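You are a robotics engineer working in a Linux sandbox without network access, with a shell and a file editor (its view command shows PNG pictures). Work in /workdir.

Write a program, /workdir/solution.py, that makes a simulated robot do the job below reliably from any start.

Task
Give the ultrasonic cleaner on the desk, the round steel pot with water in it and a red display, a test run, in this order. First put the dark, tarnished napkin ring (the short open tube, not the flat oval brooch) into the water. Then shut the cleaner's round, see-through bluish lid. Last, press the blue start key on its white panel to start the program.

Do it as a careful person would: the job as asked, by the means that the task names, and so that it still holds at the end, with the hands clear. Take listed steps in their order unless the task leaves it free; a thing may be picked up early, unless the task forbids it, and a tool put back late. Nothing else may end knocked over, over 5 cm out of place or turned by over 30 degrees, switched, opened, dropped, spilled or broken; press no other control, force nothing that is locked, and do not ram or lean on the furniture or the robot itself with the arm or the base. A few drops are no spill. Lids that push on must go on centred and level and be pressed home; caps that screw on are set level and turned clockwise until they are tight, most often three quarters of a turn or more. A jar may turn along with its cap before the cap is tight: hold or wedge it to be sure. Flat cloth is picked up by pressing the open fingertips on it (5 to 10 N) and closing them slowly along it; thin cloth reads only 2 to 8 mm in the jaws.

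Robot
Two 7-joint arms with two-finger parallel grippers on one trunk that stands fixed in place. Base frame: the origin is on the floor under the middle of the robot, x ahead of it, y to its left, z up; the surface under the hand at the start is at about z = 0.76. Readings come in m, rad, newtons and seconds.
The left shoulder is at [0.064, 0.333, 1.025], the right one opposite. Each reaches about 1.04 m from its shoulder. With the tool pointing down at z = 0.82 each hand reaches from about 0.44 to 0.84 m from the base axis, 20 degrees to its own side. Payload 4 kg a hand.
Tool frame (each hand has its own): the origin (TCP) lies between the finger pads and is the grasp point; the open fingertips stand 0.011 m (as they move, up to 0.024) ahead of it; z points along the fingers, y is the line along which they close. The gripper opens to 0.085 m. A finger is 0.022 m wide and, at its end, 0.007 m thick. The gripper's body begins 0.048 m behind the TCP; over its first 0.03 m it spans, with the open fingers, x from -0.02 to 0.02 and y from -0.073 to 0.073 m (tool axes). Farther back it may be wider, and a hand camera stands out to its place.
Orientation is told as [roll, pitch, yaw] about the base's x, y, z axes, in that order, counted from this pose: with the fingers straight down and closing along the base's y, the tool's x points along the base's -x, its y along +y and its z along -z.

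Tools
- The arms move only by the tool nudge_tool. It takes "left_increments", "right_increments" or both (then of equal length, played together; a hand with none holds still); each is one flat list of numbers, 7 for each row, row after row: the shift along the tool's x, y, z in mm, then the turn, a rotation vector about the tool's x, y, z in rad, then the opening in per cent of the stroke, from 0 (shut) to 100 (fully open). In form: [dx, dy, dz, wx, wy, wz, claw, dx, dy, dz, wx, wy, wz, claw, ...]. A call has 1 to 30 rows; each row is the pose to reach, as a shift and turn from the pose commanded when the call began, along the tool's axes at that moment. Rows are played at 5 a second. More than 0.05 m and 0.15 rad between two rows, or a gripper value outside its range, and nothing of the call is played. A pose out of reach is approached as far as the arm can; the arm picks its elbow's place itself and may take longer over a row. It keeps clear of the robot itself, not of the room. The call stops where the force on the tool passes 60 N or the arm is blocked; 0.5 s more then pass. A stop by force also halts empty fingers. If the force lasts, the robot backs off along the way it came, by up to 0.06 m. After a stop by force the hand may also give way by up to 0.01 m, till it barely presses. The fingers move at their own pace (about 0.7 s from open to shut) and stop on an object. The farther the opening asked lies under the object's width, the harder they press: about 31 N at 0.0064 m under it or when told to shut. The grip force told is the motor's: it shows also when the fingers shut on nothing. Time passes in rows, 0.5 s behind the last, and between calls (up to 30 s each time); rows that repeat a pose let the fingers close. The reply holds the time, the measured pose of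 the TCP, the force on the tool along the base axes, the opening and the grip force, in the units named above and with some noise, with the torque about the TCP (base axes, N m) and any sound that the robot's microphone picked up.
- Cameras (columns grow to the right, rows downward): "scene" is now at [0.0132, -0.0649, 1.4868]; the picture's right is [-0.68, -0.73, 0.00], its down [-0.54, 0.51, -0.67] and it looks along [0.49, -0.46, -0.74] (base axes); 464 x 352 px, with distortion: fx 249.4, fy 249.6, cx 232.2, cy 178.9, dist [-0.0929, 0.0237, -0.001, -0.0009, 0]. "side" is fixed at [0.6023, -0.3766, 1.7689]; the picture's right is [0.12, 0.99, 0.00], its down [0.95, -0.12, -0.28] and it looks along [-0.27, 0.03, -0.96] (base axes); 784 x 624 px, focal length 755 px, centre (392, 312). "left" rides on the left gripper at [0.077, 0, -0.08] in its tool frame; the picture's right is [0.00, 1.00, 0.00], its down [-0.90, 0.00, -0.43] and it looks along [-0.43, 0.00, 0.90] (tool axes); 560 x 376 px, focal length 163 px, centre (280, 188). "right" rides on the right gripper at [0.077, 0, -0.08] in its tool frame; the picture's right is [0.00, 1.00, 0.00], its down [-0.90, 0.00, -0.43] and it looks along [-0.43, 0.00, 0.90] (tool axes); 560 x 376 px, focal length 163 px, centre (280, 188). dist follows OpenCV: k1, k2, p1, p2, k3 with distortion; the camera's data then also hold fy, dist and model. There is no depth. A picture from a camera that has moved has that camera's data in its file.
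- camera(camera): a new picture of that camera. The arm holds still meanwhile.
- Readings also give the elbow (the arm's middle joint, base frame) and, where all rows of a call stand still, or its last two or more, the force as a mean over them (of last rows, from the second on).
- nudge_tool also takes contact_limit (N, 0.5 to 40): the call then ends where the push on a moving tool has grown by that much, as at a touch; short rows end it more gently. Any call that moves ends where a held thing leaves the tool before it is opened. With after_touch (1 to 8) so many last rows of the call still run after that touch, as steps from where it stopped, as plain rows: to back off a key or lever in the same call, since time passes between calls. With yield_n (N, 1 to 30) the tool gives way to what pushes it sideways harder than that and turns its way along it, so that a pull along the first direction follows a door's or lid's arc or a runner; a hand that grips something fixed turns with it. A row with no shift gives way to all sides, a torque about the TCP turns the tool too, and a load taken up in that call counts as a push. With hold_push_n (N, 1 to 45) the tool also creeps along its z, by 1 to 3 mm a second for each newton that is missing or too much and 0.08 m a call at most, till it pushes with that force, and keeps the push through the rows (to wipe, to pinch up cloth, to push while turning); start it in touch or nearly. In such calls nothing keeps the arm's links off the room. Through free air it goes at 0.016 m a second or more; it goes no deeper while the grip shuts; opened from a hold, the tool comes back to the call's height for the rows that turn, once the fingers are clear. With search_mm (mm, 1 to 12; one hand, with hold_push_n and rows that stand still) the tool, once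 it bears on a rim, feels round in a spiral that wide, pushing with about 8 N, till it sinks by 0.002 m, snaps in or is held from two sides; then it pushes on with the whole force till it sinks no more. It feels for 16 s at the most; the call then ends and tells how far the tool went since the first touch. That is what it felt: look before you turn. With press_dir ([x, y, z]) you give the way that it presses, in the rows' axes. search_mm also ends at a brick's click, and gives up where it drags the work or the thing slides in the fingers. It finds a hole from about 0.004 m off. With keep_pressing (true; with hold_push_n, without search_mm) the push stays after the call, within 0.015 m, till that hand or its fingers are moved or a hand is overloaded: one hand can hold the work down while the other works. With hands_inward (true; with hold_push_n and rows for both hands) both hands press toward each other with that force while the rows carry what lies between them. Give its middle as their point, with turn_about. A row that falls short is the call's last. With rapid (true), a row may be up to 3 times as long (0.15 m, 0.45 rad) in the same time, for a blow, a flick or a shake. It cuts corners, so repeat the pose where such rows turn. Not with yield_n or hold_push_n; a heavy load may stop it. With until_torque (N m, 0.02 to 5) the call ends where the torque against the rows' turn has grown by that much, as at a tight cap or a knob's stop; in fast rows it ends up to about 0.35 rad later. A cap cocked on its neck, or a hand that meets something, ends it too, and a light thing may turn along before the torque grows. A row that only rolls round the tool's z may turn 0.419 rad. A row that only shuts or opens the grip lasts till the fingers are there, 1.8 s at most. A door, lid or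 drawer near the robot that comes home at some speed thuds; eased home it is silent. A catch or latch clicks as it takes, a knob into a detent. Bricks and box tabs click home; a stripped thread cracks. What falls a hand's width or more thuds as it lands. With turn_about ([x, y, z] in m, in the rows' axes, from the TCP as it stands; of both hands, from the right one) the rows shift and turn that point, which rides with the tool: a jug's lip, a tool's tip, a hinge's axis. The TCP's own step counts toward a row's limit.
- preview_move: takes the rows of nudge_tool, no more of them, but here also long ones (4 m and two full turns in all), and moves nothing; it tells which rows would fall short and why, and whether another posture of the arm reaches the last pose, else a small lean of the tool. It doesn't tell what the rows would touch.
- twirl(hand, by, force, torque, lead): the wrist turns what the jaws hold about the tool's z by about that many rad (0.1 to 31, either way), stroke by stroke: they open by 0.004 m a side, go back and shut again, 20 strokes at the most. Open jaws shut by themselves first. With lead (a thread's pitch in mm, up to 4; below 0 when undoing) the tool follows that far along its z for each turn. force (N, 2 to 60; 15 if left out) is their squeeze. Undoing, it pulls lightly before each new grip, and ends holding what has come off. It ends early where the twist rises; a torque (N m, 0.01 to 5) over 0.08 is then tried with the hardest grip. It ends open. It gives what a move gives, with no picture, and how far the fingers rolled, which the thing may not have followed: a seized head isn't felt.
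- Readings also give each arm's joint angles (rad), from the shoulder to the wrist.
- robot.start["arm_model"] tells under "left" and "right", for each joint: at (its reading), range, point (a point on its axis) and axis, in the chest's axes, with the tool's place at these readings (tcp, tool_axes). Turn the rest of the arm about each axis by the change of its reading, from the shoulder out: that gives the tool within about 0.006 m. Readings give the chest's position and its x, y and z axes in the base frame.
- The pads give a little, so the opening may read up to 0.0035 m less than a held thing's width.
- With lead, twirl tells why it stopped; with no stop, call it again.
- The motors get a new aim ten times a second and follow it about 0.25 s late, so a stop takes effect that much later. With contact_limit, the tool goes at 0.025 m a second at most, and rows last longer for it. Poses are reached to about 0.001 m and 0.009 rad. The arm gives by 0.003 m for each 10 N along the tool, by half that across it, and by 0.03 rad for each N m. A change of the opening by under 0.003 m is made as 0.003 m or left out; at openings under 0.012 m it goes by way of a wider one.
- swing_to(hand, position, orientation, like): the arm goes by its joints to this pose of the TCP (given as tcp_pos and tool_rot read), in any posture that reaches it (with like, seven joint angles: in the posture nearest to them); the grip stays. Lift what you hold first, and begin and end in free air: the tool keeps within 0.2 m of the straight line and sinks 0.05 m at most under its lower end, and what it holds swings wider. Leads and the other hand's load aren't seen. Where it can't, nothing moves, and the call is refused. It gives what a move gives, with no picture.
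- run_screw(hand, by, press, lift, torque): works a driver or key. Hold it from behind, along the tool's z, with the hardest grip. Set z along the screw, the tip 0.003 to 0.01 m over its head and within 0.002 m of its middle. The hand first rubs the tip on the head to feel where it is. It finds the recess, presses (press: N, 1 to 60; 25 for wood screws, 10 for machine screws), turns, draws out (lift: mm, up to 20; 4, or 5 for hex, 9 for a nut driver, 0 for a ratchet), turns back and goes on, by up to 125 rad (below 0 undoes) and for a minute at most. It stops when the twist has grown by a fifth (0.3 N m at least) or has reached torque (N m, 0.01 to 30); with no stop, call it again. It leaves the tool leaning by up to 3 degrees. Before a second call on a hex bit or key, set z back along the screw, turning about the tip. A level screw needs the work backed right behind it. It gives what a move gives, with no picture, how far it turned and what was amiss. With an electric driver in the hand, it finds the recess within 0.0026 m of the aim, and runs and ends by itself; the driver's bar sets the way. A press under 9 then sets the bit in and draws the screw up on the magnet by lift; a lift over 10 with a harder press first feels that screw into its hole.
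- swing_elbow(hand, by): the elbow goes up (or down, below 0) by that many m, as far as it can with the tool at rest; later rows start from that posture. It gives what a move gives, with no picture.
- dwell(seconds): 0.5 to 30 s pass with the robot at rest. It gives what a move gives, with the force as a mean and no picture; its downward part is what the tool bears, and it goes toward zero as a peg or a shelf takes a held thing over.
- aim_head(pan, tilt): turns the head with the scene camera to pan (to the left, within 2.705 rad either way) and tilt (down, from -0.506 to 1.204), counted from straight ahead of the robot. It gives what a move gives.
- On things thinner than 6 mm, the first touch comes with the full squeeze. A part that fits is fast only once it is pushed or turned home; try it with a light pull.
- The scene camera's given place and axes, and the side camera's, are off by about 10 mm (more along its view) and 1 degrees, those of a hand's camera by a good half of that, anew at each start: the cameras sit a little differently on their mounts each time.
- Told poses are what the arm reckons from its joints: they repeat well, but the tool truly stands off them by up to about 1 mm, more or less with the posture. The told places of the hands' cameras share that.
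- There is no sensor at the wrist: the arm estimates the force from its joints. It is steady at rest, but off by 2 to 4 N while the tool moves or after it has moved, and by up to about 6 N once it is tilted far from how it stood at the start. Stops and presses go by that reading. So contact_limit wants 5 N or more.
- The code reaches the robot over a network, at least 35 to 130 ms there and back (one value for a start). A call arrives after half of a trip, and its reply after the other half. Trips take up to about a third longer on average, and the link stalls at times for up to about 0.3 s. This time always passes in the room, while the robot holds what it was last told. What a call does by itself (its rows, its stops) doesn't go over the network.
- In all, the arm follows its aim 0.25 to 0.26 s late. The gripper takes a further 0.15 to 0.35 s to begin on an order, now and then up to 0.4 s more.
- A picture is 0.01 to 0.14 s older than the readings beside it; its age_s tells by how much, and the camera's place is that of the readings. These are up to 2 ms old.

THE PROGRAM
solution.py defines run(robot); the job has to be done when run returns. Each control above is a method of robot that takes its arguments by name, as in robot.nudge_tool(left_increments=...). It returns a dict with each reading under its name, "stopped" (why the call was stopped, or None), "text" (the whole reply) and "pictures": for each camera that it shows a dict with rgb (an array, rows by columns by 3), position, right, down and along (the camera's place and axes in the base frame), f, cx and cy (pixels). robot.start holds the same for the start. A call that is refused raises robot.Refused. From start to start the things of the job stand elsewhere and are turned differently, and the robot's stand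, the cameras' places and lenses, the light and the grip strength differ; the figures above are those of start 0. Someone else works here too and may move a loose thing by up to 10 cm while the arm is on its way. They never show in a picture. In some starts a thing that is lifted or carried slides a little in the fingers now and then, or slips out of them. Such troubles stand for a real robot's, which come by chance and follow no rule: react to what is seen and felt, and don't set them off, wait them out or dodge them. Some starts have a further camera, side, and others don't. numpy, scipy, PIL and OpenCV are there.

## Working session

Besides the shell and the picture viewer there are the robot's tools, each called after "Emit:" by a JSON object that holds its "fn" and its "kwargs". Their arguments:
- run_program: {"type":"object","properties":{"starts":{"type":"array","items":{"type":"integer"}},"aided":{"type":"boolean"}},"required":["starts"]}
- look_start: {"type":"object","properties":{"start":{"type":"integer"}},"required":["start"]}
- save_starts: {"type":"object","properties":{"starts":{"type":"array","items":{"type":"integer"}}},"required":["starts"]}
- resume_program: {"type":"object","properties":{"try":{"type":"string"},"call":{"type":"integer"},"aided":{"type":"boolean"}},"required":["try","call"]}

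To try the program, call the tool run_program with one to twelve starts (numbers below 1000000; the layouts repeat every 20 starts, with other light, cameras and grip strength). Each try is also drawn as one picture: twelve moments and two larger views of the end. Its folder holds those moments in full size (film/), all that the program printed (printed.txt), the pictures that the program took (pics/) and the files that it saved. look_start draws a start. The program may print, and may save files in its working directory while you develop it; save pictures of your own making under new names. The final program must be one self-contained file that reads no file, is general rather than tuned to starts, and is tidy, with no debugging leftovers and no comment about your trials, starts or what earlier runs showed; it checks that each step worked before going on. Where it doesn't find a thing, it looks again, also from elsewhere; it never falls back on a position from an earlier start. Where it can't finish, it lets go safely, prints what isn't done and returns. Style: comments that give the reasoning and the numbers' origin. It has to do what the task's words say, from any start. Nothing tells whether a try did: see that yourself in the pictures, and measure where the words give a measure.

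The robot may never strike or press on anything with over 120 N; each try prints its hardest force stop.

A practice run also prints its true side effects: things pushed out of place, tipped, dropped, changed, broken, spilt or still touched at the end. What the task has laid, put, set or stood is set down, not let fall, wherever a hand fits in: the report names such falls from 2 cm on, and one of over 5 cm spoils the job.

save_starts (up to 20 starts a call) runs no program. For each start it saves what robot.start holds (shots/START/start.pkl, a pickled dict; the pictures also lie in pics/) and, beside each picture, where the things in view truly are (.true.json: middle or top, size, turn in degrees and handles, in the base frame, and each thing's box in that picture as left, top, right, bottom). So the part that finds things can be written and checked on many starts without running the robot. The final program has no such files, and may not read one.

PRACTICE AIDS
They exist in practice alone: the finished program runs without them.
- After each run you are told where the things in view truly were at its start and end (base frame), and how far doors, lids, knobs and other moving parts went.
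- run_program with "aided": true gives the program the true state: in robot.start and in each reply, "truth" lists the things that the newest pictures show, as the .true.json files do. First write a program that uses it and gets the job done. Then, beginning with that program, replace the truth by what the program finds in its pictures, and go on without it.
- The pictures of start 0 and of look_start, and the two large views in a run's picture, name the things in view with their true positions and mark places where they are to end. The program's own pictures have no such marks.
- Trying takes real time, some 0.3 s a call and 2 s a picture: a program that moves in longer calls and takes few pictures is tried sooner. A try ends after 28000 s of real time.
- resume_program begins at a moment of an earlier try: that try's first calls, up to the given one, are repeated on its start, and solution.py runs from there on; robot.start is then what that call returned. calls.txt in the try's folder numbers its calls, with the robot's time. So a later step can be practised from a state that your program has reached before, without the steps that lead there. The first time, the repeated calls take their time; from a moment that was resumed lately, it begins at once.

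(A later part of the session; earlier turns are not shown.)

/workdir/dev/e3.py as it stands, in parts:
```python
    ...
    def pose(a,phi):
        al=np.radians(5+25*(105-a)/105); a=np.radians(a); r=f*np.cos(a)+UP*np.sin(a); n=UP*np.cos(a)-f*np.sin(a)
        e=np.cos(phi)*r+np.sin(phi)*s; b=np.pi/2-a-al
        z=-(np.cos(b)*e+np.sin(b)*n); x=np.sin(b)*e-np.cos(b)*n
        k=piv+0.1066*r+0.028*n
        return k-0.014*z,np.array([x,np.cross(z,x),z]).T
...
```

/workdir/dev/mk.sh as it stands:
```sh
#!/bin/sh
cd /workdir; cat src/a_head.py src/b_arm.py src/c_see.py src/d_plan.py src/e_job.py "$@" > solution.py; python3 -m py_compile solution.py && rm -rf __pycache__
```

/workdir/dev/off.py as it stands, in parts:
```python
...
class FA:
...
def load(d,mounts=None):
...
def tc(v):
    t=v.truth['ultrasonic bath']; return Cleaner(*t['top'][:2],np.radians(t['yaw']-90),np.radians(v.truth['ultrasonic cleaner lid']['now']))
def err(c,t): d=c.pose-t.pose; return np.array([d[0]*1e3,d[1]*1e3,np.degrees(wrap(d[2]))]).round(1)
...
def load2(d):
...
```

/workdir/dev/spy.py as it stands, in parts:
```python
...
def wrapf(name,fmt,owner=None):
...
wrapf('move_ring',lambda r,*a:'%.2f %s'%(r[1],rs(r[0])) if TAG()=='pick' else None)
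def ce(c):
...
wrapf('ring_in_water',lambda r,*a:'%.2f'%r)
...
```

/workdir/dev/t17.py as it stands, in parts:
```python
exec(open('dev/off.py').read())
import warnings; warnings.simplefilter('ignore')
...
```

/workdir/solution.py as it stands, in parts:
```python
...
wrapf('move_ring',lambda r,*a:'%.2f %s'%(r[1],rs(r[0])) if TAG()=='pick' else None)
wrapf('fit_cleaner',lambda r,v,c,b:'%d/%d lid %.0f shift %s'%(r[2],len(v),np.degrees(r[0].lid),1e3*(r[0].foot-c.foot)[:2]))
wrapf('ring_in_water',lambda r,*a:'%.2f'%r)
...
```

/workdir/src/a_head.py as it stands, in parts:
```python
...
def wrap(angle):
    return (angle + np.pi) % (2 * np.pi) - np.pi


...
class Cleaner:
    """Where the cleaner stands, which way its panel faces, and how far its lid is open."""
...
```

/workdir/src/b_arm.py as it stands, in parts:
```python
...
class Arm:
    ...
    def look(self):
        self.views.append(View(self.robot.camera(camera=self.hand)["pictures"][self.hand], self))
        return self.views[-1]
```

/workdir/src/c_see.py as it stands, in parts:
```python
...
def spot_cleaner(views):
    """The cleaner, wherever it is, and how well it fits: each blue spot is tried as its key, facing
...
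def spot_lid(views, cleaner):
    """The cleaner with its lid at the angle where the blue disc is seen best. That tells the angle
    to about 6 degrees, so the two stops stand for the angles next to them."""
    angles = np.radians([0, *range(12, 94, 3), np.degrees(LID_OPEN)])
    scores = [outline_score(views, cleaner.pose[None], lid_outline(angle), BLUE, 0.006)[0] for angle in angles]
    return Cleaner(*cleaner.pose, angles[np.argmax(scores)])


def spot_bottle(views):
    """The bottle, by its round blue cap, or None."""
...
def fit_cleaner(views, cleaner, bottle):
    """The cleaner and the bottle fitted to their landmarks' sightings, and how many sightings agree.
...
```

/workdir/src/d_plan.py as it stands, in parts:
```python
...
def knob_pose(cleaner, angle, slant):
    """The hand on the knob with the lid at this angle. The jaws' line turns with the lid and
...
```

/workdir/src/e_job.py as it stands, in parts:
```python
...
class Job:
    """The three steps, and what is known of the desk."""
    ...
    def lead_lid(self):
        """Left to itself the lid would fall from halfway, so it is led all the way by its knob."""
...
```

Emit:
{"fn": "resume_program", "kwargs": {"try": "012_start7", "call": 195, "aided": true}}

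```text
start 7: the program ran to its end; ended at 347 s after 22 calls; force stops 0; side effects: none; picture: runs/013_start7/film.png
truly, at the start (base frame, m): napkin ring middle [0.469, -0.108, 0.773], turned -35.0 degrees; ultrasonic bath top [0.46, -0.474, 0.825], turned 180.0 degrees; ultrasonic cleaner lid middle [0.46, -0.559, 0.954], turned to 105.0 degrees (shut 0.0, open 105.0); ultrasonic cleaner start key middle [0.428, -0.396, 0.823], slid to -0.0 (shut 0.0, open 0.003); silver cleaner cap middle [0.315, -0.394, 0.881], turned 180.0 degrees; silver cleaner bottle middle [0.315, -0.394, 0.823], turned 180.0 degrees; ultrasonic cleaner middle [0.46, -0.458, 0.823], turned 180.0 degrees; brooch middle [0.4, -0.274, 0.767], turned 90.0 degrees
truly, at the end (base frame, m): napkin ring middle [0.466, -0.484, 0.838], turned 144.0 degrees; ultrasonic bath top [0.458, -0.471, 0.825], turned -179.0 degrees; ultrasonic cleaner lid middle [0.458, -0.469, 0.89], turned to -0.0 degrees (shut 0.0, open 105.0); ultrasonic cleaner start key middle [0.425, -0.394, 0.823], slid to -0.0 (shut 0.0, open 0.003); silver cleaner cap middle [0.315, -0.394, 0.881], turned 180.0 degrees; ultrasonic cleaner middle [0.458, -0.455, 0.823], turned -179.0 degrees; silver cleaner bottle middle [0.315, -0.394, 0.823], turned 180.0 degrees; brooch middle [0.4, -0.274, 0.767], turned 90.0 degrees; ultrasonic cleaner cord middle [0.453, -0.598, 0.769]; ultrasonic cleaner plug middle [0.46, -0.662, 0.827], turned -180.0 degrees; rechargeable cell middle [0.693, -0.314, 0.77], turned 180.0 degrees; cell charger middle [0.72, -0.489, 0.774], turned 180.0 degrees; cell tray middle [0.72, -0.314, 0.764], turned -180.0 degrees; rechargeable cell middle [0.751, -0.314, 0.77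], turned 180.0 degrees; cell charger plug middle [0.72, -0.662, 0.827], turned -180.0 degrees; cell charger cord middle [0.726, -0.612, 0.769]
truly, parts that move: ultrasonic cleaner lid turns from 0 (shut) to 105 (open) degrees: 105 at the start, -0 to 105 on the way, -0 at the end; ultrasonic cleaner start key slides from 0 (shut) to 3 (open) mm: -0 at the start, -0 to -0 on the way, -0 at the end; desk right side top drawer slides from 0 (shut) to 449 (open) mm: 0 at the start, 0 to 0 on the way, 0 at the end; telephone key erase slides from 0 (shut) to 3 (open) mm: -0 at the start, -0 to -0 on the way, -0 at the end; telephone key nine slides from 0 (shut) to 3 (open) mm: -0 at the start, -0 to -0 on the way, -0 at the end; telephone key six slides from 0 (shut) to 3 (open) mm: -0 at the start, -0 to -0 on the way, -0 at the end; telephone key three slides from 0 (shut) to 3 (open) mm: -0 at the start, -0 to -0 on the way, -0 at the end; telephone key zero slides from 0 (shut) to 3 (open) mm: -0 at the start, -0 to -0 on the way, -0 at the end
cmd 66.0 lid 65.0 F [ 3.4  1.1 -2.1] open 17.9 grip 18.2
cmd 26.0 lid 25.1 F [ 5.1 -2.1 -5.4] open 17.9 grip 17.6
cmd 10.0 lid 10.2 F [ 4.8 -3.  -3.3] open 17.9 grip 17.5
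cmd 5.0 lid 5.6 F [ 6.9 -1.4 -0.7] open 17.6 grip 17.9
cmd 2.6 lid 2.9 F [ 6.2  0.  -0.4] open 17.6 grip 17.8
cmd -0.2 lid -0.0 F [ 6.8  1.7 -0.3] open 17.6 grip 17.5
-0.0
```

```bash
cd /workdir && python3 - <<'E'
s=open('dev/off.py').read()
s=s.replace("def __init__(s): s.mount=np.zeros(6); s.calibrated=False","def __init__(s): s.mount=np.zeros(6); s.calibrated=False; s.views=[]")
open('dev/off.py','w').write(s)
s=open('dev/spy.py').read()
s=s.replace("""wrapf('fit_cleaner',lambda r,v,c,b:'%d/%d lid %.0f shift %s'%(r[2],len(v),np.degrees(r[0].lid),1e3*(r[0].foot-c.foot)[:2]))""",
"""def ce(c):
    t=TRUTH.get('ultrasonic bath')
    return 'err %s %.1f'%(1e3*(c.foot[:2]-t['top'][:2]),np.degrees(wrap(c.pose[2]-np.radians(t['yaw']-90)))) if t else 'at %s'%(1e3*c.foot[:2])
wrapf('fit_cleaner',lambda r,v,c,b:'%d/%d lid %.0f shift %s %s'%(r[2],len(v),np.degrees(r[0].lid),1e3*(r[0].foot-c.foot)[:2],ce(r[0])))""")
open('dev/spy.py','w').write(s)
E
cat > dev/t18.py <<'E'
exec(open('dev/off.py').read())
for d in sys.argv[1:]:
    V=load2(d); i=0
    while i<len(V):
        if V[i].tag.endswith('locate/look_at'):
            j=i
            while j<len(V) and V[j].tag==V[i].tag and V[j].hand==V[i].hand and j-i<(3 if V[i].s['calibrated'] else 6): j+=1
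            vs=V[i:j]; c,f=spot_cleaner(vs); c2,b,n=fit_cleaner(vs,spot_lid(vs,c),spot_bottle(vs))
            print(d,i,len(vs),vs[0].hand,'fit %.2f'%f,n,'err',err(c2,tc(vs[-1])),'pose',repr(c2.pose.round(4).tolist()),'lid',np.degrees(c2.lid)); i=j
        else: i+=1
E
python3 dev/t18.py runs/012_start7 runs/010_start*
```

```text
runs/012_start7 4 6 right fit 0.57 15 err [ 1.4 -0.2 -0.1] pose [0.4614, -0.4742, 1.5697] lid 105.00000000000001
runs/012_start7 51 3 right fit 0.60 9 err [ 0.7 -0.8 -0.1] pose [0.4607, -0.4748, 1.5692] lid 105.00000000000001
runs/012_start7 54 3 right fit 0.64 9 err [ 1.4 -0.8  0.4] pose [0.4614, -0.4748, 1.5786] lid 0.0
runs/010_start12 4 6 right fit 0.60 17 err [ 1.4 -0.4  0.1] pose [0.7324, -0.0104, 2.3579] lid 105.00000000000001
runs/010_start12 13 6 left fit 0.60 14 err [2.1 0.7 1. ] pose [0.7331, -0.0093, 2.374] lid 105.00000000000001
runs/010_start12 25 3 right fit 0.63 9 err [ 1.4 -0.7  0.1] pose [0.7324, -0.0107, 2.3579] lid 105.00000000000001
runs/010_start12 28 3 right fit 0.71 7 err [ 0.8 -0.2  1. ] pose [0.7328, -0.0102, 2.3737] lid 0.0
runs/010_start14 4 6 right fit 0.55 14 err [0.9 0.1 1. ] pose [0.7679, -0.0449, 2.3741] lid 105.00000000000001
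runs/010_start14 13 6 left fit 0.62 16 err [ 0.1 -0.4 -0.4] pose [0.7671, -0.0454, 2.3489] lid 105.00000000000001
runs/010_start14 25 3 right fit 0.59 9 err [ 0.6 -1.1 -0.2] pose [0.7676, -0.0461, 2.3521] lid 105.00000000000001
runs/010_start14 28 3 right fit 0.68 9 err [ 1.7 -0.2  0.8] pose [0.7677, -0.0452, 2.3696] lid 0.0
runs/010_start9 4 6 right fit 0.56 14 err [ 1.8 -0.8  1.2] pose [0.4618, -0.4748, 1.5913] lid 105.00000000000001
runs/010_start9 16 3 right fit 0.59 8 err [ 2.  -0.6  0.9] pose [0.462, -0.4746, 1.5871] lid 105.00000000000001
runs/010_start9 19 3 right fit 0.62 9 err [ 1.5 -1.5  0.7] pose [0.4625, -0.4755, 1.6002] lid 0.0
```

```bash
cd /workdir && cat > dev/x3.py <<'E'

def _run(robot):
    job=Job(robot); arm=job.arm=job.arms[1]; job.idle=job.arms[0]; arm.calibrated=True; arm.look()
    job.cleaner=c=Cleaner(0.4607,-0.4748,1.5692)
    play=arm.play
    def P(a): return [knob_pose(c,np.radians(x),0.0) for x in a]
    def st(tag,r): arm.look(); print(tag,'lid',TRUTH['ultrasonic cleaner lid']['now'],'F',np.array(r['right_ft_force']),'thud' in r['text'])
    def slow(poses,**k):
        if len(poses)<35: return play(poses,**k)
        st('c1',play(poses[:30])); st('c2',play(poses[30:]))
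        for step in (0.4,0.4,0.25,0.25,0.15,0.6):
            st('  up',play(P(np.arange(1,4.1,1)))); st('step %.2f'%step,play(P(np.arange(4-step,-0.5,-step))))
    arm.play=slow
    job.lead_lid()
E
dev/mk.sh dev/spy.py dev/x3.py
```

```text
(no output)
```

Emit:
{"fn": "resume_program", "kwargs": {"try": "012_start7", "call": 195, "aided": true}}

```text
start 7: the program ran to its end; ended at 376 s after 37 calls; force stops 0; side effects: none; picture: runs/014_start7/film.png
truly, at the start (base frame, m): napkin ring middle [0.469, -0.108, 0.773], turned -35.0 degrees; ultrasonic bath top [0.46, -0.474, 0.825], turned 180.0 degrees; ultrasonic cleaner lid middle [0.46, -0.559, 0.954], turned to 105.0 degrees (shut 0.0, open 105.0); ultrasonic cleaner start key middle [0.428, -0.396, 0.823], slid to -0.0 (shut 0.0, open 0.003); silver cleaner cap middle [0.315, -0.394, 0.881], turned 180.0 degrees; silver cleaner bottle middle [0.315, -0.394, 0.823], turned 180.0 degrees; ultrasonic cleaner middle [0.46, -0.458, 0.823], turned 180.0 degrees; brooch middle [0.4, -0.274, 0.767], turned 90.0 degrees
truly, at the end (base frame, m): napkin ring middle [0.467, -0.485, 0.838], turned 142.0 degrees; ultrasonic bath top [0.46, -0.473, 0.825], turned 179.0 degrees; ultrasonic cleaner lid middle [0.46, -0.471, 0.89], turned to -0.0 degrees (shut 0.0, open 105.0); ultrasonic cleaner start key middle [0.43, -0.394, 0.823], slid to -0.0 (shut 0.0, open 0.003); silver cleaner cap middle [0.315, -0.394, 0.881], turned 180.0 degrees; ultrasonic cleaner middle [0.46, -0.456, 0.823], turned 179.0 degrees; silver cleaner bottle middle [0.315, -0.394, 0.823], turned 180.0 degrees; brooch middle [0.4, -0.274, 0.767], turned 90.0 degrees; ultrasonic cleaner cord middle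 [0.453, -0.598, 0.769]; ultrasonic cleaner plug middle [0.46, -0.662, 0.827], turned -180.0 degrees; rechargeable cell middle [0.693, -0.314, 0.77], turned 180.0 degrees; cell charger middle [0.72, -0.489, 0.774], turned 180.0 degrees; cell tray middle [0.72, -0.314, 0.764], turned -180.0 degrees; rechargeable cell middle [0.751, -0.314, 0.77], turned 180.0 degrees; cell charger plug middle [0.72, -0.662, 0.827], turned -180.0 degrees; cell charger cord middle [0.726, -0.612, 0.769]
truly, parts that move: ultrasonic cleaner lid turns from 0 (shut) to 105 (open) degrees: 105 at the start, -0 to 105 on the way, -0 at the end; ultrasonic cleaner start key slides from 0 (shut) to 3 (open) mm: -0 at the start, -0 to -0 on the way, -0 at the end; desk right side top drawer slides from 0 (shut) to 449 (open) mm: 0 at the start, 0 to 0 on the way, 0 at the end; telephone key three slides from 0 (shut) to 3 (open) mm: -0 at the start, -0 to -0 on the way, -0 at the end; telephone key six slides from 0 (shut) to 3 (open) mm: -0 at the start, -0 to -0 on the way, -0 at the end
c1 lid 5.5 F [-1.1 -1.6 -4. ] False
c2 lid -0.0 F [-3.3 -4.7 -2.3] False
  up lid 3.1 F [-2.1 -4.3 -4.4] False
step 0.40 lid 0.1 F [-4.2 -2.5 -1.9] False
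  up lid 3.7 F [-4.2 -1.6 -3.2] False
step 0.40 lid 0.6 F [-5.1  2.3 -1.6] False
  up lid 3.5 F [-3.8  2.6 -3.2] False
step 0.25 lid 0.4 F [-2.7  7.1  1.5] False
  up lid 4.0 F [-3.   5.6 -2.4] False
step 0.25 lid 0.6 F [1.2 7.7 0.3] False
  up lid 3.5 F [ 1.1  9.5 -0.1] False
   #30 [lead_lid]  ['heard: thud']
step 0.15 lid 0.3 F [2.7 8.2 0.3] True
  up lid 4.1 F [ 3.5  6.3 -0.6] False
step 0.60 lid -0.0 F [1.5 8.5 1.4] False
```

```bash
cd /workdir; dev/mk.sh dev/spy.py
```

```text
(no output)
```

Emit:
{"fn": "run_program", "kwargs": {"starts": [22,23,24,25,33,36,37,20], "aided": true}}

```text
start 22: the program ran to its end; ended at 366 s after 189 calls; force stops 0; side effects: none; picture: runs/015_start22/film.png
truly, at the start (base frame, m): napkin ring middle [0.703, 0.335, 0.773], turned -149.0 degrees; ultrasonic bath top [0.731, -0.01, 0.825], turned -135.0 degrees; ultrasonic cleaner lid middle [0.791, -0.07, 0.954], turned to 105.0 degrees (shut 0.0, open 105.0); ultrasonic cleaner start key middle [0.653, 0.023, 0.823], slid to -0.0 (shut 0.0, open 0.003); silver cleaner cap middle [0.572, -0.056, 0.881], turned -135.0 degrees; silver cleaner bottle middle [0.572, -0.056, 0.823], turned -135.0 degrees
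truly, at the end (base frame, m): napkin ring middle [0.731, -0.007, 0.838], turned -114.0 degrees; ultrasonic bath top [0.73, -0.01, 0.825], turned -135.0 degrees; ultrasonic cleaner lid middle [0.729, -0.008, 0.89], turned to -0.0 degrees (shut 0.0, open 105.0); ultrasonic cleaner start key middle [0.653, 0.024, 0.823], slid to -0.0 (shut 0.0, open 0.003); silver cleaner cap middle [0.572, -0.056, 0.881], turned -135.0 degrees; silver cleaner bottle middle [0.572, -0.056, 0.823], turned -135.0 degrees
truly, parts that move: ultrasonic cleaner lid turns from 0 (shut) to 105 (open) degrees: 105 at the start, -0 to 105 on the way, -0 at the end; ultrasonic cleaner start key slides from 0 (shut) to 3 (open) mm: -0 at the start, -0 to 2.6 on the way, -0 at the end; telephone key erase slides from 0 (shut) to 3 (open) mm: -0 at the start, -0 to -0 on the way, -0 at the end; telephone key nine slides from 0 (shut) to 3 (open) mm: -0 at the start, -0 to -0 on the way, -0 at the end; telephone key six slides from 0 (shut) to 3 (open) mm: -0 at the start, -0 to -0 on the way, -0 at the end; telephone key zero slides from 0 (shut) to 3 (open) mm: -0 at the start, -0 to -0 on the way, -0 at the end; telephone key three slides from 0 (shut) to 3 (open) mm: -0 at the start, -0 to -0 on the way, -0 at the end; telephone key play slides from 0 (shut) to 3 (open) mm: -0 at the start, -0 to -0 on the way, -0 at the end
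The ring is in the water, the lid is shut and the cleaner is running.

start 23: the program ran to its end; ended at 247 s after 116 calls; force stops 0; side effects: none; picture: runs/015_start23/film.png
truly, at the start (base frame, m): napkin ring middle [0.567, 0.298, 0.773], turned 100.0 degrees; ultrasonic bath top [0.696, -0.045, 0.825], turned -135.0 degrees; ultrasonic cleaner lid middle [0.756, -0.105, 0.954], turned to 105.0 degrees (shut 0.0, open 105.0); ultrasonic cleaner start key middle [0.618, -0.013, 0.823], slid to -0.0 (shut 0.0, open 0.003); silver cleaner cap middle [0.537, -0.091, 0.881], turned -135.0 degrees; silver cleaner bottle middle [0.537, -0.091, 0.823], turned -135.0 degrees; brooch middle [0.512, 0.054, 0.767], turned 135.0 degrees; ultrasonic cleaner middle [0.684, -0.034, 0.823], turned -135.0 degrees
truly, at the end (base frame, m): napkin ring middle [0.689, -0.049, 0.838], turned 9.0 degrees; ultrasonic bath top [0.695, -0.045, 0.825], turned -134.0 degrees; ultrasonic cleaner lid middle [0.693, -0.043, 0.89], turned to -0.0 degrees (shut 0.0, open 105.0); ultrasonic cleaner start key middle [0.616, -0.013, 0.823], slid to -0.0 (shut 0.0, open 0.003); silver cleaner cap middle [0.537, -0.091, 0.881], turned -135.0 degrees; silver cleaner bottle middle [0.537, -0.091, 0.823], turned -135.0 degrees
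truly, parts that move: ultrasonic cleaner lid turns from 0 (shut) to 105 (open) degrees: 105 at the start, -0 to 105 on the way, -0 at the end; ultrasonic cleaner start key slides from 0 (shut) to 3 (open) mm: -0 at the start, -0 to 2 on the way, -0 at the end; telephone key erase slides from 0 (shut) to 3 (open) mm: -0 at the start, -0 to -0 on the way, -0 at the end; telephone key nine slides from 0 (shut) to 3 (open) mm: -0 at the start, -0 to -0 on the way, -0 at the end; telephone key six slides from 0 (shut) to 3 (open) mm: -0 at the start, -0 to -0 on the way, -0 at the end; telephone key zero slides from 0 (shut) to 3 (open) mm: -0 at the start, -0 to -0 on the way, -0 at the end; telephone key three slides from 0 (shut) to 3 (open) mm: -0 at the start, -0 to -0 on the way, -0 at the end; desk right side top drawer slides from 0 (shut) to 449 (open) mm: 0 at the start, 0 to 0 on the way, 0 at the end
The ring is in the water, the lid is shut and the cleaner is running.

start 24: the program ran to its end; ended at 242 s after 114 calls; force stops 0; side effects: none; picture: runs/015_start24/film.png
truly, at the start (base frame, m): napkin ring middle [0.458, 0.113, 0.773], turned 127.0 degrees; ultrasonic bath top [0.731, -0.01, 0.825], turned -135.0 degrees; ultrasonic cleaner lid middle [0.791, -0.07, 0.954], turned to 105.0 degrees (shut 0.0, open 105.0); ultrasonic cleaner start key middle [0.653, 0.023, 0.823], slid to -0.0 (shut 0.0, open 0.003); silver cleaner cap middle [0.572, -0.056, 0.881], turned -135.0 degrees; silver cleaner bottle middle [0.572, -0.056, 0.823], turned -135.0 degrees
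truly, at the end (base frame, m): napkin ring middle [0.731, -0.01, 0.838], turned 58.0 degrees; ultrasonic bath top [0.731, -0.01, 0.825], turned -135.0 degrees; ultrasonic cleaner lid middle [0.73, -0.008, 0.89], turned to -0.0 degrees (shut 0.0, open 105.0); ultrasonic cleaner start key middle [0.653, 0.023, 0.823], slid to -0.0 (shut 0.0, open 0.003); silver cleaner cap middle [0.572, -0.056, 0.881], turned -135.0 degrees; silver cleaner bottle middle [0.572, -0.056, 0.823], turned -135.0 degrees
truly, parts that move: ultrasonic cleaner lid turns from 0 (shut) to 105 (open) degrees: 105 at the start, -0 to 105 on the way, -0 at the end; ultrasonic cleaner start key slides from 0 (shut) to 3 (open) mm: -0 at the start, -0 to 1.5 on the way, -0 at the end; telephone key erase slides from 0 (shut) to 3 (open) mm: -0 at the start, -0 to -0 on the way, -0 at the end; telephone key nine slides from 0 (shut) to 3 (open) mm: -0 at the start, -0 to -0 on the way, -0 at the end; telephone key six slides from 0 (shut) to 3 (open) mm: -0 at the start, -0 to -0 on the way, -0 at the end; telephone key zero slides from 0 (shut) to 3 (open) mm: -0 at the start, -0 to -0 on the way, -0 at the end; telephone key three slides from 0 (shut) to 3 (open) mm: -0 at the start, -0 to -0 on the way, -0 at the end; desk right side top drawer slides from 0 (shut) to 449 (open) mm: 0 at the start, 0 to 0 on the way, 0 at the end
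The ring is in the water, the lid is shut and the cleaner is running.

start 25: the program ran to its end; ended at 247 s after 117 calls; force stops 0; side effects: none; picture: runs/015_start25/film.png
truly, at the start (base frame, m): napkin ring middle [0.389, 0.181, 0.773], turned 42.0 degrees; ultrasonic bath top [0.696, -0.045, 0.825], turned -135.0 degrees; ultrasonic cleaner lid middle [0.756, -0.105, 0.954], turned to 105.0 degrees (shut 0.0, open 105.0); ultrasonic cleaner start key middle [0.618, -0.013, 0.823], slid to -0.0 (shut 0.0, open 0.003); silver cleaner cap middle [0.537, -0.091, 0.881], turned -135.0 degrees; silver cleaner bottle middle [0.537, -0.091, 0.823], turned -135.0 degrees; brooch middle [0.512, 0.054, 0.767], turned 135.0 degrees
truly, at the end (base frame, m): napkin ring middle [0.697, -0.039, 0.838], turned -69.0 degrees; ultrasonic bath top [0.696, -0.045, 0.825], turned -135.0 degrees; ultrasonic cleaner lid middle [0.694, -0.044, 0.89], turned to -0.0 degrees (shut 0.0, open 105.0); ultrasonic cleaner start key middle [0.618, -0.013, 0.823], slid to -0.0 (shut 0.0, open 0.003); silver cleaner cap middle [0.537, -0.091, 0.881], turned -135.0 degrees; silver cleaner bottle middle [0.537, -0.091, 0.823], turned -135.0 degrees
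truly, parts that move: ultrasonic cleaner lid turns from 0 (shut) to 105 (open) degrees: 105 at the start, 0 to 105 on the way, -0 at the end; ultrasonic cleaner start key slides from 0 (shut) to 3 (open) mm: -0 at the start, -0 to 1.9 on the way, -0 at the end; telephone key erase slides from 0 (shut) to 3 (open) mm: -0 at the start, -0 to -0 on the way, -0 at the end; telephone key nine slides from 0 (shut) to 3 (open) mm: -0 at the start, -0 to -0 on the way, -0 at the end; telephone key six slides from 0 (shut) to 3 (open) mm: -0 at the start, -0 to -0 on the way, -0 at the end; telephone key zero slides from 0 (shut) to 3 (open) mm: -0 at the start, -0 to -0 on the way, -0 at the end; telephone key three slides from 0 (shut) to 3 (open) mm: -0 at the start, -0 to -0 on the way, -0 at the end; desk right side top drawer slides from 0 (shut) to 449 (open) mm: 0 at the start, 0 to 0 on the way, 0 at the end
The ring is in the water, the lid is shut and the cleaner is running.

start 33: the program ran to its end; ended at 247 s after 114 calls; force stops 0; side effects: none; picture: runs/015_start33/film.png
truly, at the start (base frame, m): napkin ring middle [0.652, 0.297, 0.773], turned 65.0 degrees; ultrasonic bath top [0.731, -0.01, 0.825], turned -135.0 degrees; ultrasonic cleaner lid middle [0.791, -0.07, 0.954], turned to 105.0 degrees (shut 0.0, open 105.0); ultrasonic cleaner start key middle [0.653, 0.023, 0.823], slid to -0.0 (shut 0.0, open 0.003); silver cleaner cap middle [0.572, -0.056, 0.881], turned -135.0 degrees; silver cleaner bottle middle [0.572, -0.056, 0.823], turned -135.0 degrees; brooch middle [0.547, 0.089, 0.767], turned 135.0 degrees
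truly, at the end (base frame, m): napkin ring middle [0.732, -0.007, 0.838], turned -66.0 degrees; ultrasonic bath top [0.731, -0.01, 0.825], turned -134.0 degrees; ultrasonic cleaner lid middle [0.73, -0.008, 0.89], turned to -0.0 degrees (shut 0.0, open 105.0); ultrasonic cleaner start key middle [0.653, 0.022, 0.823], slid to -0.0 (shut 0.0, open 0.003); silver cleaner cap middle [0.572, -0.056, 0.881], turned -135.0 degrees; silver cleaner bottle middle [0.572, -0.056, 0.823], turned -135.0 degrees
truly, parts that move: ultrasonic cleaner lid turns from 0 (shut) to 105 (open) degrees: 105 at the start, -0 to 105 on the way, -0 at the end; ultrasonic cleaner start key slides from 0 (shut) to 3 (open) mm: -0 at the start, -0 to 2.6 on the way, -0 at the end; telephone key erase slides from 0 (shut) to 3 (open) mm: -0 at the start, -0 to -0 on the way, -0 at the end; telephone key nine slides from 0 (shut) to 3 (open) mm: -0 at the start, -0 to -0 on the way, -0 at the end; telephone key six slides from 0 (shut) to 3 (open) mm: -0 at the start, -0 to -0 on the way, -0 at the end; telephone key zero slides from 0 (shut) to 3 (open) mm: -0 at the start, -0 to -0 on the way, -0 at the end; telephone key three slides from 0 (shut) to 3 (open) mm: -0 at the start, -0 to -0 on the way, -0 at the end; telephone key eight slides from 0 (shut) to 3 (open) mm: -0 at the start, -0 to -0 on the way, -0 at the end
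   #93 [shut_lid/lead_lid/release]  ['heard: thud']
The ring is in the water, the lid is shut and the cleaner is running.

start 36: the program ran to its end; ended at 188 s after 91 calls; force stops 0; side effects: none; picture: runs/015_start36/film.png
truly, at the start (base frame, m): napkin ring middle [0.535, 0.098, 0.773], turned -62.0 degrees; ultrasonic bath top [0.731, -0.081, 0.825], turned -135.0 degrees; ultrasonic cleaner lid middle [0.791, -0.141, 0.954], turned to 105.0 degrees (shut 0.0, open 105.0); ultrasonic cleaner start key middle [0.653, -0.048, 0.823], slid to -0.0 (shut 0.0, open 0.003); silver cleaner cap middle [0.572, -0.127, 0.881], turned -135.0 degrees; silver cleaner bottle middle [0.572, -0.127, 0.823], turned -135.0 degrees; brooch middle [0.547, 0.018, 0.767], turned 135.0 degrees; ultrasonic cleaner middle [0.719, -0.069, 0.823], turned -135.0 degrees
truly, at the end (base frame, m): napkin ring middle [0.737, -0.094, 0.838], turned -98.0 degrees; ultrasonic bath top [0.731, -0.081, 0.825], turned -135.0 degrees; ultrasonic cleaner lid middle [0.729, -0.079, 0.89], turned to -0.0 degrees (shut 0.0, open 105.0); ultrasonic cleaner start key middle [0.653, -0.048, 0.823], slid to -0.0 (shut 0.0, open 0.003); silver cleaner cap middle [0.572, -0.127, 0.881], turned -135.0 degrees; silver cleaner bottle middle [0.572, -0.127, 0.823], turned -135.0 degrees
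truly, parts that move: ultrasonic cleaner lid turns from 0 (shut) to 105 (open) degrees: 105 at the start, -0 to 105 on the way, -0 at the end; ultrasonic cleaner start key slides from 0 (shut) to 3 (open) mm: -0 at the start, -0 to 2.1 on the way, -0 at the end; desk right side top drawer slides from 0 (shut) to 449 (open) mm: 0 at the start, 0 to 0 on the way, 0 at the end
The ring is in the water, the lid is shut and the cleaner is running.

start 37: the program ran to its end; ended at 483 s after 249 calls; force stops 0; side effects: none; picture: runs/015_start37/film.png
truly, at the start (base frame, m): napkin ring middle [0.559, 0.305, 0.773], turned -163.0 degrees; ultrasonic bath top [0.696, -0.045, 0.825], turned -135.0 degrees; ultrasonic cleaner lid middle [0.756, -0.105, 0.954], turned to 105.0 degrees (shut 0.0, open 105.0); ultrasonic cleaner start key middle [0.618, -0.013, 0.823], slid to -0.0 (shut 0.0, open 0.003); silver cleaner cap middle [0.537, -0.091, 0.881], turned -135.0 degrees; silver cleaner bottle middle [0.537, -0.091, 0.823], turned -135.0 degrees; brooch middle [0.512, 0.054, 0.767], turned 135.0 degrees; ultrasonic cleaner middle [0.684, -0.034, 0.823], turned -135.0 degrees
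truly, at the end (base frame, m): napkin ring middle [0.69, -0.049, 0.838], turned -94.0 degrees; ultrasonic bath top [0.696, -0.045, 0.825], turned -135.0 degrees; ultrasonic cleaner lid middle [0.694, -0.044, 0.89], turned to -0.0 degrees (shut 0.0, open 105.0); ultrasonic cleaner start key middle [0.618, -0.013, 0.823], slid to -0.0 (shut 0.0, open 0.003); silver cleaner cap middle [0.537, -0.091, 0.881], turned -135.0 degrees; silver cleaner bottle middle [0.537, -0.091, 0.823], turned -135.0 degrees
truly, parts that move: ultrasonic cleaner lid turns from 0 (shut) to 105 (open) degrees: 105 at the start, -0 to 105 on the way, -0 at the end; ultrasonic cleaner start key slides from 0 (shut) to 3 (open) mm: -0 at the start, -0 to 1.6 on the way, -0 at the end; telephone key erase slides from 0 (shut) to 3 (open) mm: -0 at the start, -0 to -0 on the way, -0 at the end; telephone key nine slides from 0 (shut) to 3 (open) mm: -0 at the start, -0 to -0 on the way, -0 at the end; telephone key six slides from 0 (shut) to 3 (open) mm: -0 at the start, -0 to -0 on the way, -0 at the end; telephone key zero slides from 0 (shut) to 3 (open) mm: -0 at the start, -0 to -0 on the way, -0 at the end; telephone key three slides from 0 (shut) to 3 (open) mm: -0 at the start, -0 to -0 on the way, -0 at the end; desk right side top drawer slides from 0 (shut) to 449 (open) mm: 0 at the start, 0 to 0 on the way, 0 at the end
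   #66 [t_ring_in_water/set_down/carry] stopped (left hand): the held thing left the tool; the commanded pose  ['heard: thud']
   #137 [t_ring_in_water/set_down/carry] stopped in row 4 (left hand): the held thing left the tool; the comman []
   #168 [t_ring_in_water/set_down/carry] stopped in row 1 (left hand): the held thing left the tool; the comman []
The ring is in the water, the lid is shut and the cleaner is running.

start 20: the program ran to its end; ended at 195 s after 97 calls; force stops 0; side effects: none; picture: runs/015_start20/film.png
truly, at the start (base frame, m): napkin ring middle [0.543, -0.248, 0.773], turned -71.0 degrees; ultrasonic bath top [0.46, -0.474, 0.825], turned 180.0 degrees; ultrasonic cleaner lid middle [0.46, -0.559, 0.954], turned to 105.0 degrees (shut 0.0, open 105.0); ultrasonic cleaner start key middle [0.428, -0.396, 0.823], slid to -0.0 (shut 0.0, open 0.003); silver cleaner cap middle [0.315, -0.394, 0.881], turned 180.0 degrees; silver cleaner bottle middle [0.315, -0.394, 0.823], turned 180.0 degrees; ultrasonic cleaner middle [0.46, -0.458, 0.823], turned 180.0 degrees
truly, at the end (base frame, m): napkin ring middle [0.448, -0.465, 0.838], turned -69.0 degrees; ultrasonic bath top [0.46, -0.473, 0.825], turned 180.0 degrees; ultrasonic cleaner lid middle [0.46, -0.471, 0.89], turned to -0.0 degrees (shut 0.0, open 105.0); ultrasonic cleaner start key middle [0.428, -0.395, 0.823], slid to -0.0 (shut 0.0, open 0.003); silver cleaner cap middle [0.315, -0.394, 0.881], turned 180.0 degrees; brooch middle [0.4, -0.274, 0.767], turned 90.0 degrees; silver cleaner bottle middle [0.315, -0.394, 0.823], turned 180.0 degrees; ultrasonic cleaner middle [0.46, -0.456, 0.823], turned 180.0 degrees
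truly, parts that move: ultrasonic cleaner lid turns from 0 (shut) to 105 (open) degrees: 105 at the start, -0 to 105 on the way, -0 at the end; ultrasonic cleaner start key slides from 0 (shut) to 3 (open) mm: -0 at the start, -0 to 2.5 on the way, -0 at the end; telephone key erase slides from 0 (shut) to 3 (open) mm: -0 at the start, -0 to -0 on the way, -0 at the end; telephone key nine slides from 0 (shut) to 3 (open) mm: -0 at the start, -0 to -0 on the way, -0 at the end; telephone key six slides from 0 (shut) to 3 (open) mm: -0 at the start, -0 to -0 on the way, -0 at the end; desk right side top drawer slides from 0 (shut) to 449 (open) mm: 0 at the start, 0 to 0 on the way, 0 at the end; telephone key zero slides from 0 (shut) to 3 (open) mm: -0 at the start, -0 to -0 on the way, -0 at the end
The ring is in the water, the lid is shut and the cleaner is running.
```

```bash
cd /workdir; for s in 22 37; do echo == $s; cut -c1-150 runs/015_start$s/log.txt; done; for s in 23 24 25 33 36 20; do echo == $s; grep -hE "fit_ring|move_ring|lower:|water|lamp|/1 lid|pot " runs/015_start$s/log.txt | cut -c1-110; done
```

```text
== 22
9 fit_cleaner: 16/6 lid 105 shift [-10.6  -3.6] err [0.6 0.4] 0.4
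10 spot_rings: 1 tilt 0 (true 0) err [-1.6  2.8 -0.5] new=0
16 fit_cleaner: 15/6 lid 105 shift [ 7.4 -5.7] err [2.3 1.7] 2.1
19 fit_ring: 0.66 tilt 0 (true 0) err [ 0.5  1.6 -0.5]
19 cheapest: take the ring left lean 0 twist 46 room 180.6 loc [ 238.1 -232.    32.5]
20 move_ring: 0.76 tilt 0 (true 0) err [ 0.  -2.  -0.5]
20 grip: 0 -> 0.0
21 spot_rings: 2 tilt 90 (true 0) err [-104.1 -451.9    9. ] new=1
24 fit_ring: 0.28 tilt 90 (true 0) err [-112.9 -449.5    9. ]
25 spot_rings: 1 tilt 90 (true 0) err [-138.6 -582.5    9. ] new=1 | 1 tilt 0 (true 0) err [ 262.9 -386.3   -0.5] new=1
28 fit_ring: 0.30 tilt 90 (true 0) err [-164.1 -517.8   59. ]
31 fit_ring: 0.36 tilt 54 (true 0) err [ 265.2 -384.3   10.7]
32 spot_rings: 2 tilt 0 (true 0) err [  46.8 -113.9   -0.5] new=0 | 1 tilt 90 (true 0) err [ 150.  -511.6    9. ] new=1
35 fit_ring: 0.38 tilt 47 (true 0) err [  59.4 -131.7    7.7]
38 fit_ring: 0.34 tilt 75 (true 0) err [ 139. -477.   50.]
39 spot_rings: 4 tilt 0 (true 0) err [-2.4  7.  -0.5] new=1 | 2 tilt 0 (true 0) err [  56.4 -132.5   -0.5] new=0
42 fit_ring: 0.72 tilt 0 (true 0) err [ 0.4  1.1 -0.5]
42 cheapest: take the ring left lean 0 twist 16 room 254.7 loc [ 259.9 -322.8   32.5]
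43 move_ring: 0.84 tilt 0 (true 0) err [-0.9 -2.2 -0.5]
43 grip: 0 -> 7.3
43 cheapest: go into the pot left lean 12 twist 90 room 14.0 loc [-10.9  -2.5 104.5]
44 fit_cleaner: 2/1 lid 105 shift [-0.7 -2.4] err [ 1.6 -0.7] 3.3
   #144 [lower] touch []
44 lower: True dz -0.4 open 7.3
45 ring_in_water: 1.00
48 fit_cleaner: 8/3 lid 105 shift [4.4 1.1] err [0.7 0.8] 0.5
48 grip: 16 -> 17.6
51 fit_cleaner: 9/3 lid 0 shift [ 2.5 -0. ] err [1.1 0.9] 0.3
51 cheapest: press the start key right lean 32 twist 104 room 19.4 loc [84.3 35.  92.4]
51 grip: 0 -> 0.0
52 lamp_glow: -1.60
   #184 [press_start] touch ['heard: click']
53 lamp_glow: 0.42
== 37
9 fit_cleaner: 18/6 lid 105 shift [4.2 8.2] err [-0.1  0.4] 0.5
10 spot_rings: 2 tilt 0 (true 0) err [-3.2  0.8 -0.5] new=0
16 fit_cleaner: 16/6 lid 105 shift [0.5 1.7] err [ 0.3 -1.7] 0.2
19 fit_ring: 0.63 tilt 0 (true 0) err [-0.3  0.2 -0.5]
19 cheapest: take the ring left lean 0 twist -61 room 165.3 loc [ 339.7 -170.5   32.5]
20 move_ring: 0.73 tilt 0 (true 0) err [-1.8 -1.3 -0.5]
20 grip: 0 -> 7.0
20 cheapest: go into the pot left lean 9 twist -75 room 13.1 loc [ -9.5   0.2 103.5]
   #66 [t_ring_in_water/set_down/carry] stopped (left hand): the held thing left the tool; the commanded pose  ['heard: thud']
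21 ring_in_water: -0.04
22 ring_in_water: -0.05
23 ring_in_water: -0.02
24 spot_rings: 1 tilt 0 (true 90) err [87.3 88.8 -8.5] new=0 | 4 tilt 90 (true 90) err [-1.4 -4.9  1. ] new=1
27 fit_ring: 0.17 tilt 0 (true 90) err [84.6 92.3 -8.5]
30 fit_ring: 0.39 tilt 90 (true 90) err [ 0.8 -1.   1. ]
30 cheapest: take the fallen ring left lean 23 twist 2 room 25.4 loc [  35.4 -123.3   49.6]
31 move_ring: 0.50 tilt 90 (true 90) err [ 1.5 -1.7  1. ]
31 grip: 0 -> 25.7
31 cheapest: stand the ring up left lean 52 twist 90 room 103.8 loc [225.9 -83.8  41.9]
   #110 [lower] touch []
31 lower: True dz 4.5 open 5.9
32 spot_rings: 2 tilt 0 (true 129) err [ 14.2  -3.9 -11.5] new=1 | 2 tilt 0 (true 129) err [249.3 -27.2 -11.5] new=0
35 fit_ring: 0.58 tilt 0 (true 129) err [ 15.2  -4.9 -11.5]
35 cheapest: take the ring left lean 0 twist -2 room 85.2 loc [ 219.  -107.4   32.5]
36 move_ring: 0.68 tilt 0 (true 129) err [ 15.2  -6.6 -11.5]
36 grip: 0 -> 6.2
36 cheapest: go into the pot left lean 9 twist -75 room 12.9 loc [ -8.4  -0.5 102.7]
   #137 [t_ring_in_water/set_down/carry] stopped in row 4 (left hand): the held thing left the tool; the comman []
37 ring_in_water: -0.03
38 ring_in_water: -0.03
39 ring_in_water: -0.01
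40 spot_rings: 1 tilt 0 (true 180) err [-0.8  0.1 -0.5] new=1 | 1 tilt 0 (true 180) err [234.3 -23.2  -0.5] new=0
43 fit_ring: 0.58 tilt 0 (true 180) err [ 0.5 -0.4 -0.5]
43 cheapest: take the ring left lean 0 twist -2 room 85.8 loc [ 219.1 -108.    32.5]
44 move_ring: 0.68 tilt 0 (true 180) err [ 0.4 -1.6 -0.5]
44 grip: 0 -> 6.6
44 cheapest: go into the pot left lean 9 twist -75 room 12.9 loc [ -8.8   0.7 103.5]
   #168 [t_ring_in_water/set_down/carry] stopped in row 1 (left hand): the held thing left the tool; the comman []
45 ring_in_water: -0.04
46 ring_in_water: -0.03
47 ring_in_water: 0.03
48 spot_rings: 2 tilt 0 (true 180) err [ 1.2  0.1 -0.5] new=1
51 fit_ring: 0.57 tilt 0 (true 180) err [ 0.4 -0.6 -0.5]
51 cheapest: take the ring left lean 0 twist -32 room 47.5 loc [ 205.5 -108.5   32.5]
52 move_ring: 0.67 tilt 0 (true 180) err [-0.6 -2.4 -0.5]
52 grip: 0 -> 7.0
52 cheapest: go into the pot left lean 9 twist -75 room 13.2 loc [ -8.5  -0.  103.5]
53 fit_cleaner: 2/1 lid 105 shift [-2.6  0.7] err [-2.3 -1. ] 0.7
   #204 [lower] touch []
53 lower: True dz -0.0 open 7.0
54 ring_in_water: 0.61
57 fit_cleaner: 9/3 lid 105 shift [4.4 0.8] err [0.4 0.2] 0.3
57 grip: 16 -> 17.5
60 fit_cleaner: 8/3 lid 0 shift [3.  0.6] err [-0.   1.1] 1.3
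60 cheapest: press the start key right lean 32 twist 106 room 19.4 loc [84.3 35.  92.4]
60 grip: 0 -> 0.0
61 lamp_glow: -1.62
   #244 [press_start] touch ['heard: click']
62 lamp_glow: 0.44
== 23
19 fit_ring: 0.60 tilt 0 (true 0) err [-0.1  0.7 -0.5]
20 move_ring: 0.67 tilt 0 (true 0) err [-1.3  0.6 -0.5]
20 cheapest: go into the pot left lean 9 twist -75 room 13.0 loc [ -8.1   0.3 104.1]
21 fit_cleaner: 2/1 lid 105 shift [-1.1  1.6] err [-0.9  1.1] 0.1
21 lower: True dz 1.8 open 5.9
22 ring_in_water: 0.99
29 lamp_glow: -1.08
30 lamp_glow: 0.53
== 24
19 fit_ring: 0.63 tilt 0 (true 0) err [ 0.7  0.4 -0.5]
20 move_ring: 0.73 tilt 0 (true 0) err [-0.6 -0.8 -0.5]
20 cheapest: go into the pot left lean 12 twist -90 room 14.6 loc [-10.7  -3.2 105.4]
21 fit_cleaner: 2/1 lid 105 shift [-2.6  1.1] err [-1.5  1.4] 1.5
21 lower: True dz -0.1 open 7.2
22 ring_in_water: 1.00
29 lamp_glow: -1.20
30 lamp_glow: 0.52
== 25
19 fit_ring: 0.61 tilt 0 (true 0) err [ 1.   0.8 -0.5]
20 move_ring: 0.71 tilt 0 (true 0) err [-1.   0.3 -0.5]
20 cheapest: go into the pot left lean 9 twist -105 room 12.8 loc [ -7.8  -4.  102.9]
21 fit_cleaner: 2/1 lid 105 shift [-1.5  1.5] err [-0.6  0.4] -0.3
21 lower: True dz 4.8 open 6.0
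22 ring_in_water: 1.00
29 lamp_glow: -1.57
30 lamp_glow: 0.46
== 33
19 fit_ring: 0.64 tilt 0 (true 0) err [ 1.3 -0.1 -0.5]
20 move_ring: 0.73 tilt 0 (true 0) err [ 0.4 -2.6 -0.5]
20 cheapest: go into the pot left lean 13 twist -90 room 13.9 loc [-10.6  -3.1 105.4]
21 fit_cleaner: 2/1 lid 105 shift [-2.5  2. ] err [-0.6  2.1] 2.3
21 lower: True dz -0.7 open 7.2
22 ring_in_water: 1.00
29 lamp_glow: -1.34
30 lamp_glow: 0.37
== 36
13 fit_ring: 0.61 tilt 0 (true 0) err [ 0.2 -1.  -0.5]
14 move_ring: 0.73 tilt 0 (true 0) err [ 0.7 -0.7 -0.5]
14 cheapest: go into the pot right lean 3 twist -0 room 10.3 loc [ 3.5 -1.4 99.1]
15 fit_cleaner: 2/1 lid 105 shift [1.1 2.9] err [2.  2.1] 0.7
15 lower: True dz -0.3 open 6.7
16 ring_in_water: 0.99
23 lamp_glow: -1.22
24 lamp_glow: 0.55
== 20
13 fit_ring: 0.63 tilt 0 (true 0) err [ 0.4  0.1 -0.5]
14 move_ring: 0.72 tilt 0 (true 0) err [ 1.4 -2.9 -0.5]
14 cheapest: go into the pot right lean 0 twist 75 room 10.2 loc [-3.1 -1.6 97.5]
15 fit_cleaner: 2/1 lid 105 shift [ 2.1 -1.9] err [ 3.  -1.8] 1.6
15 lower: True dz -0.1 open 7.2
16 ring_in_water: 0.97
23 lamp_glow: -1.33
24 lamp_glow: 0.48
```

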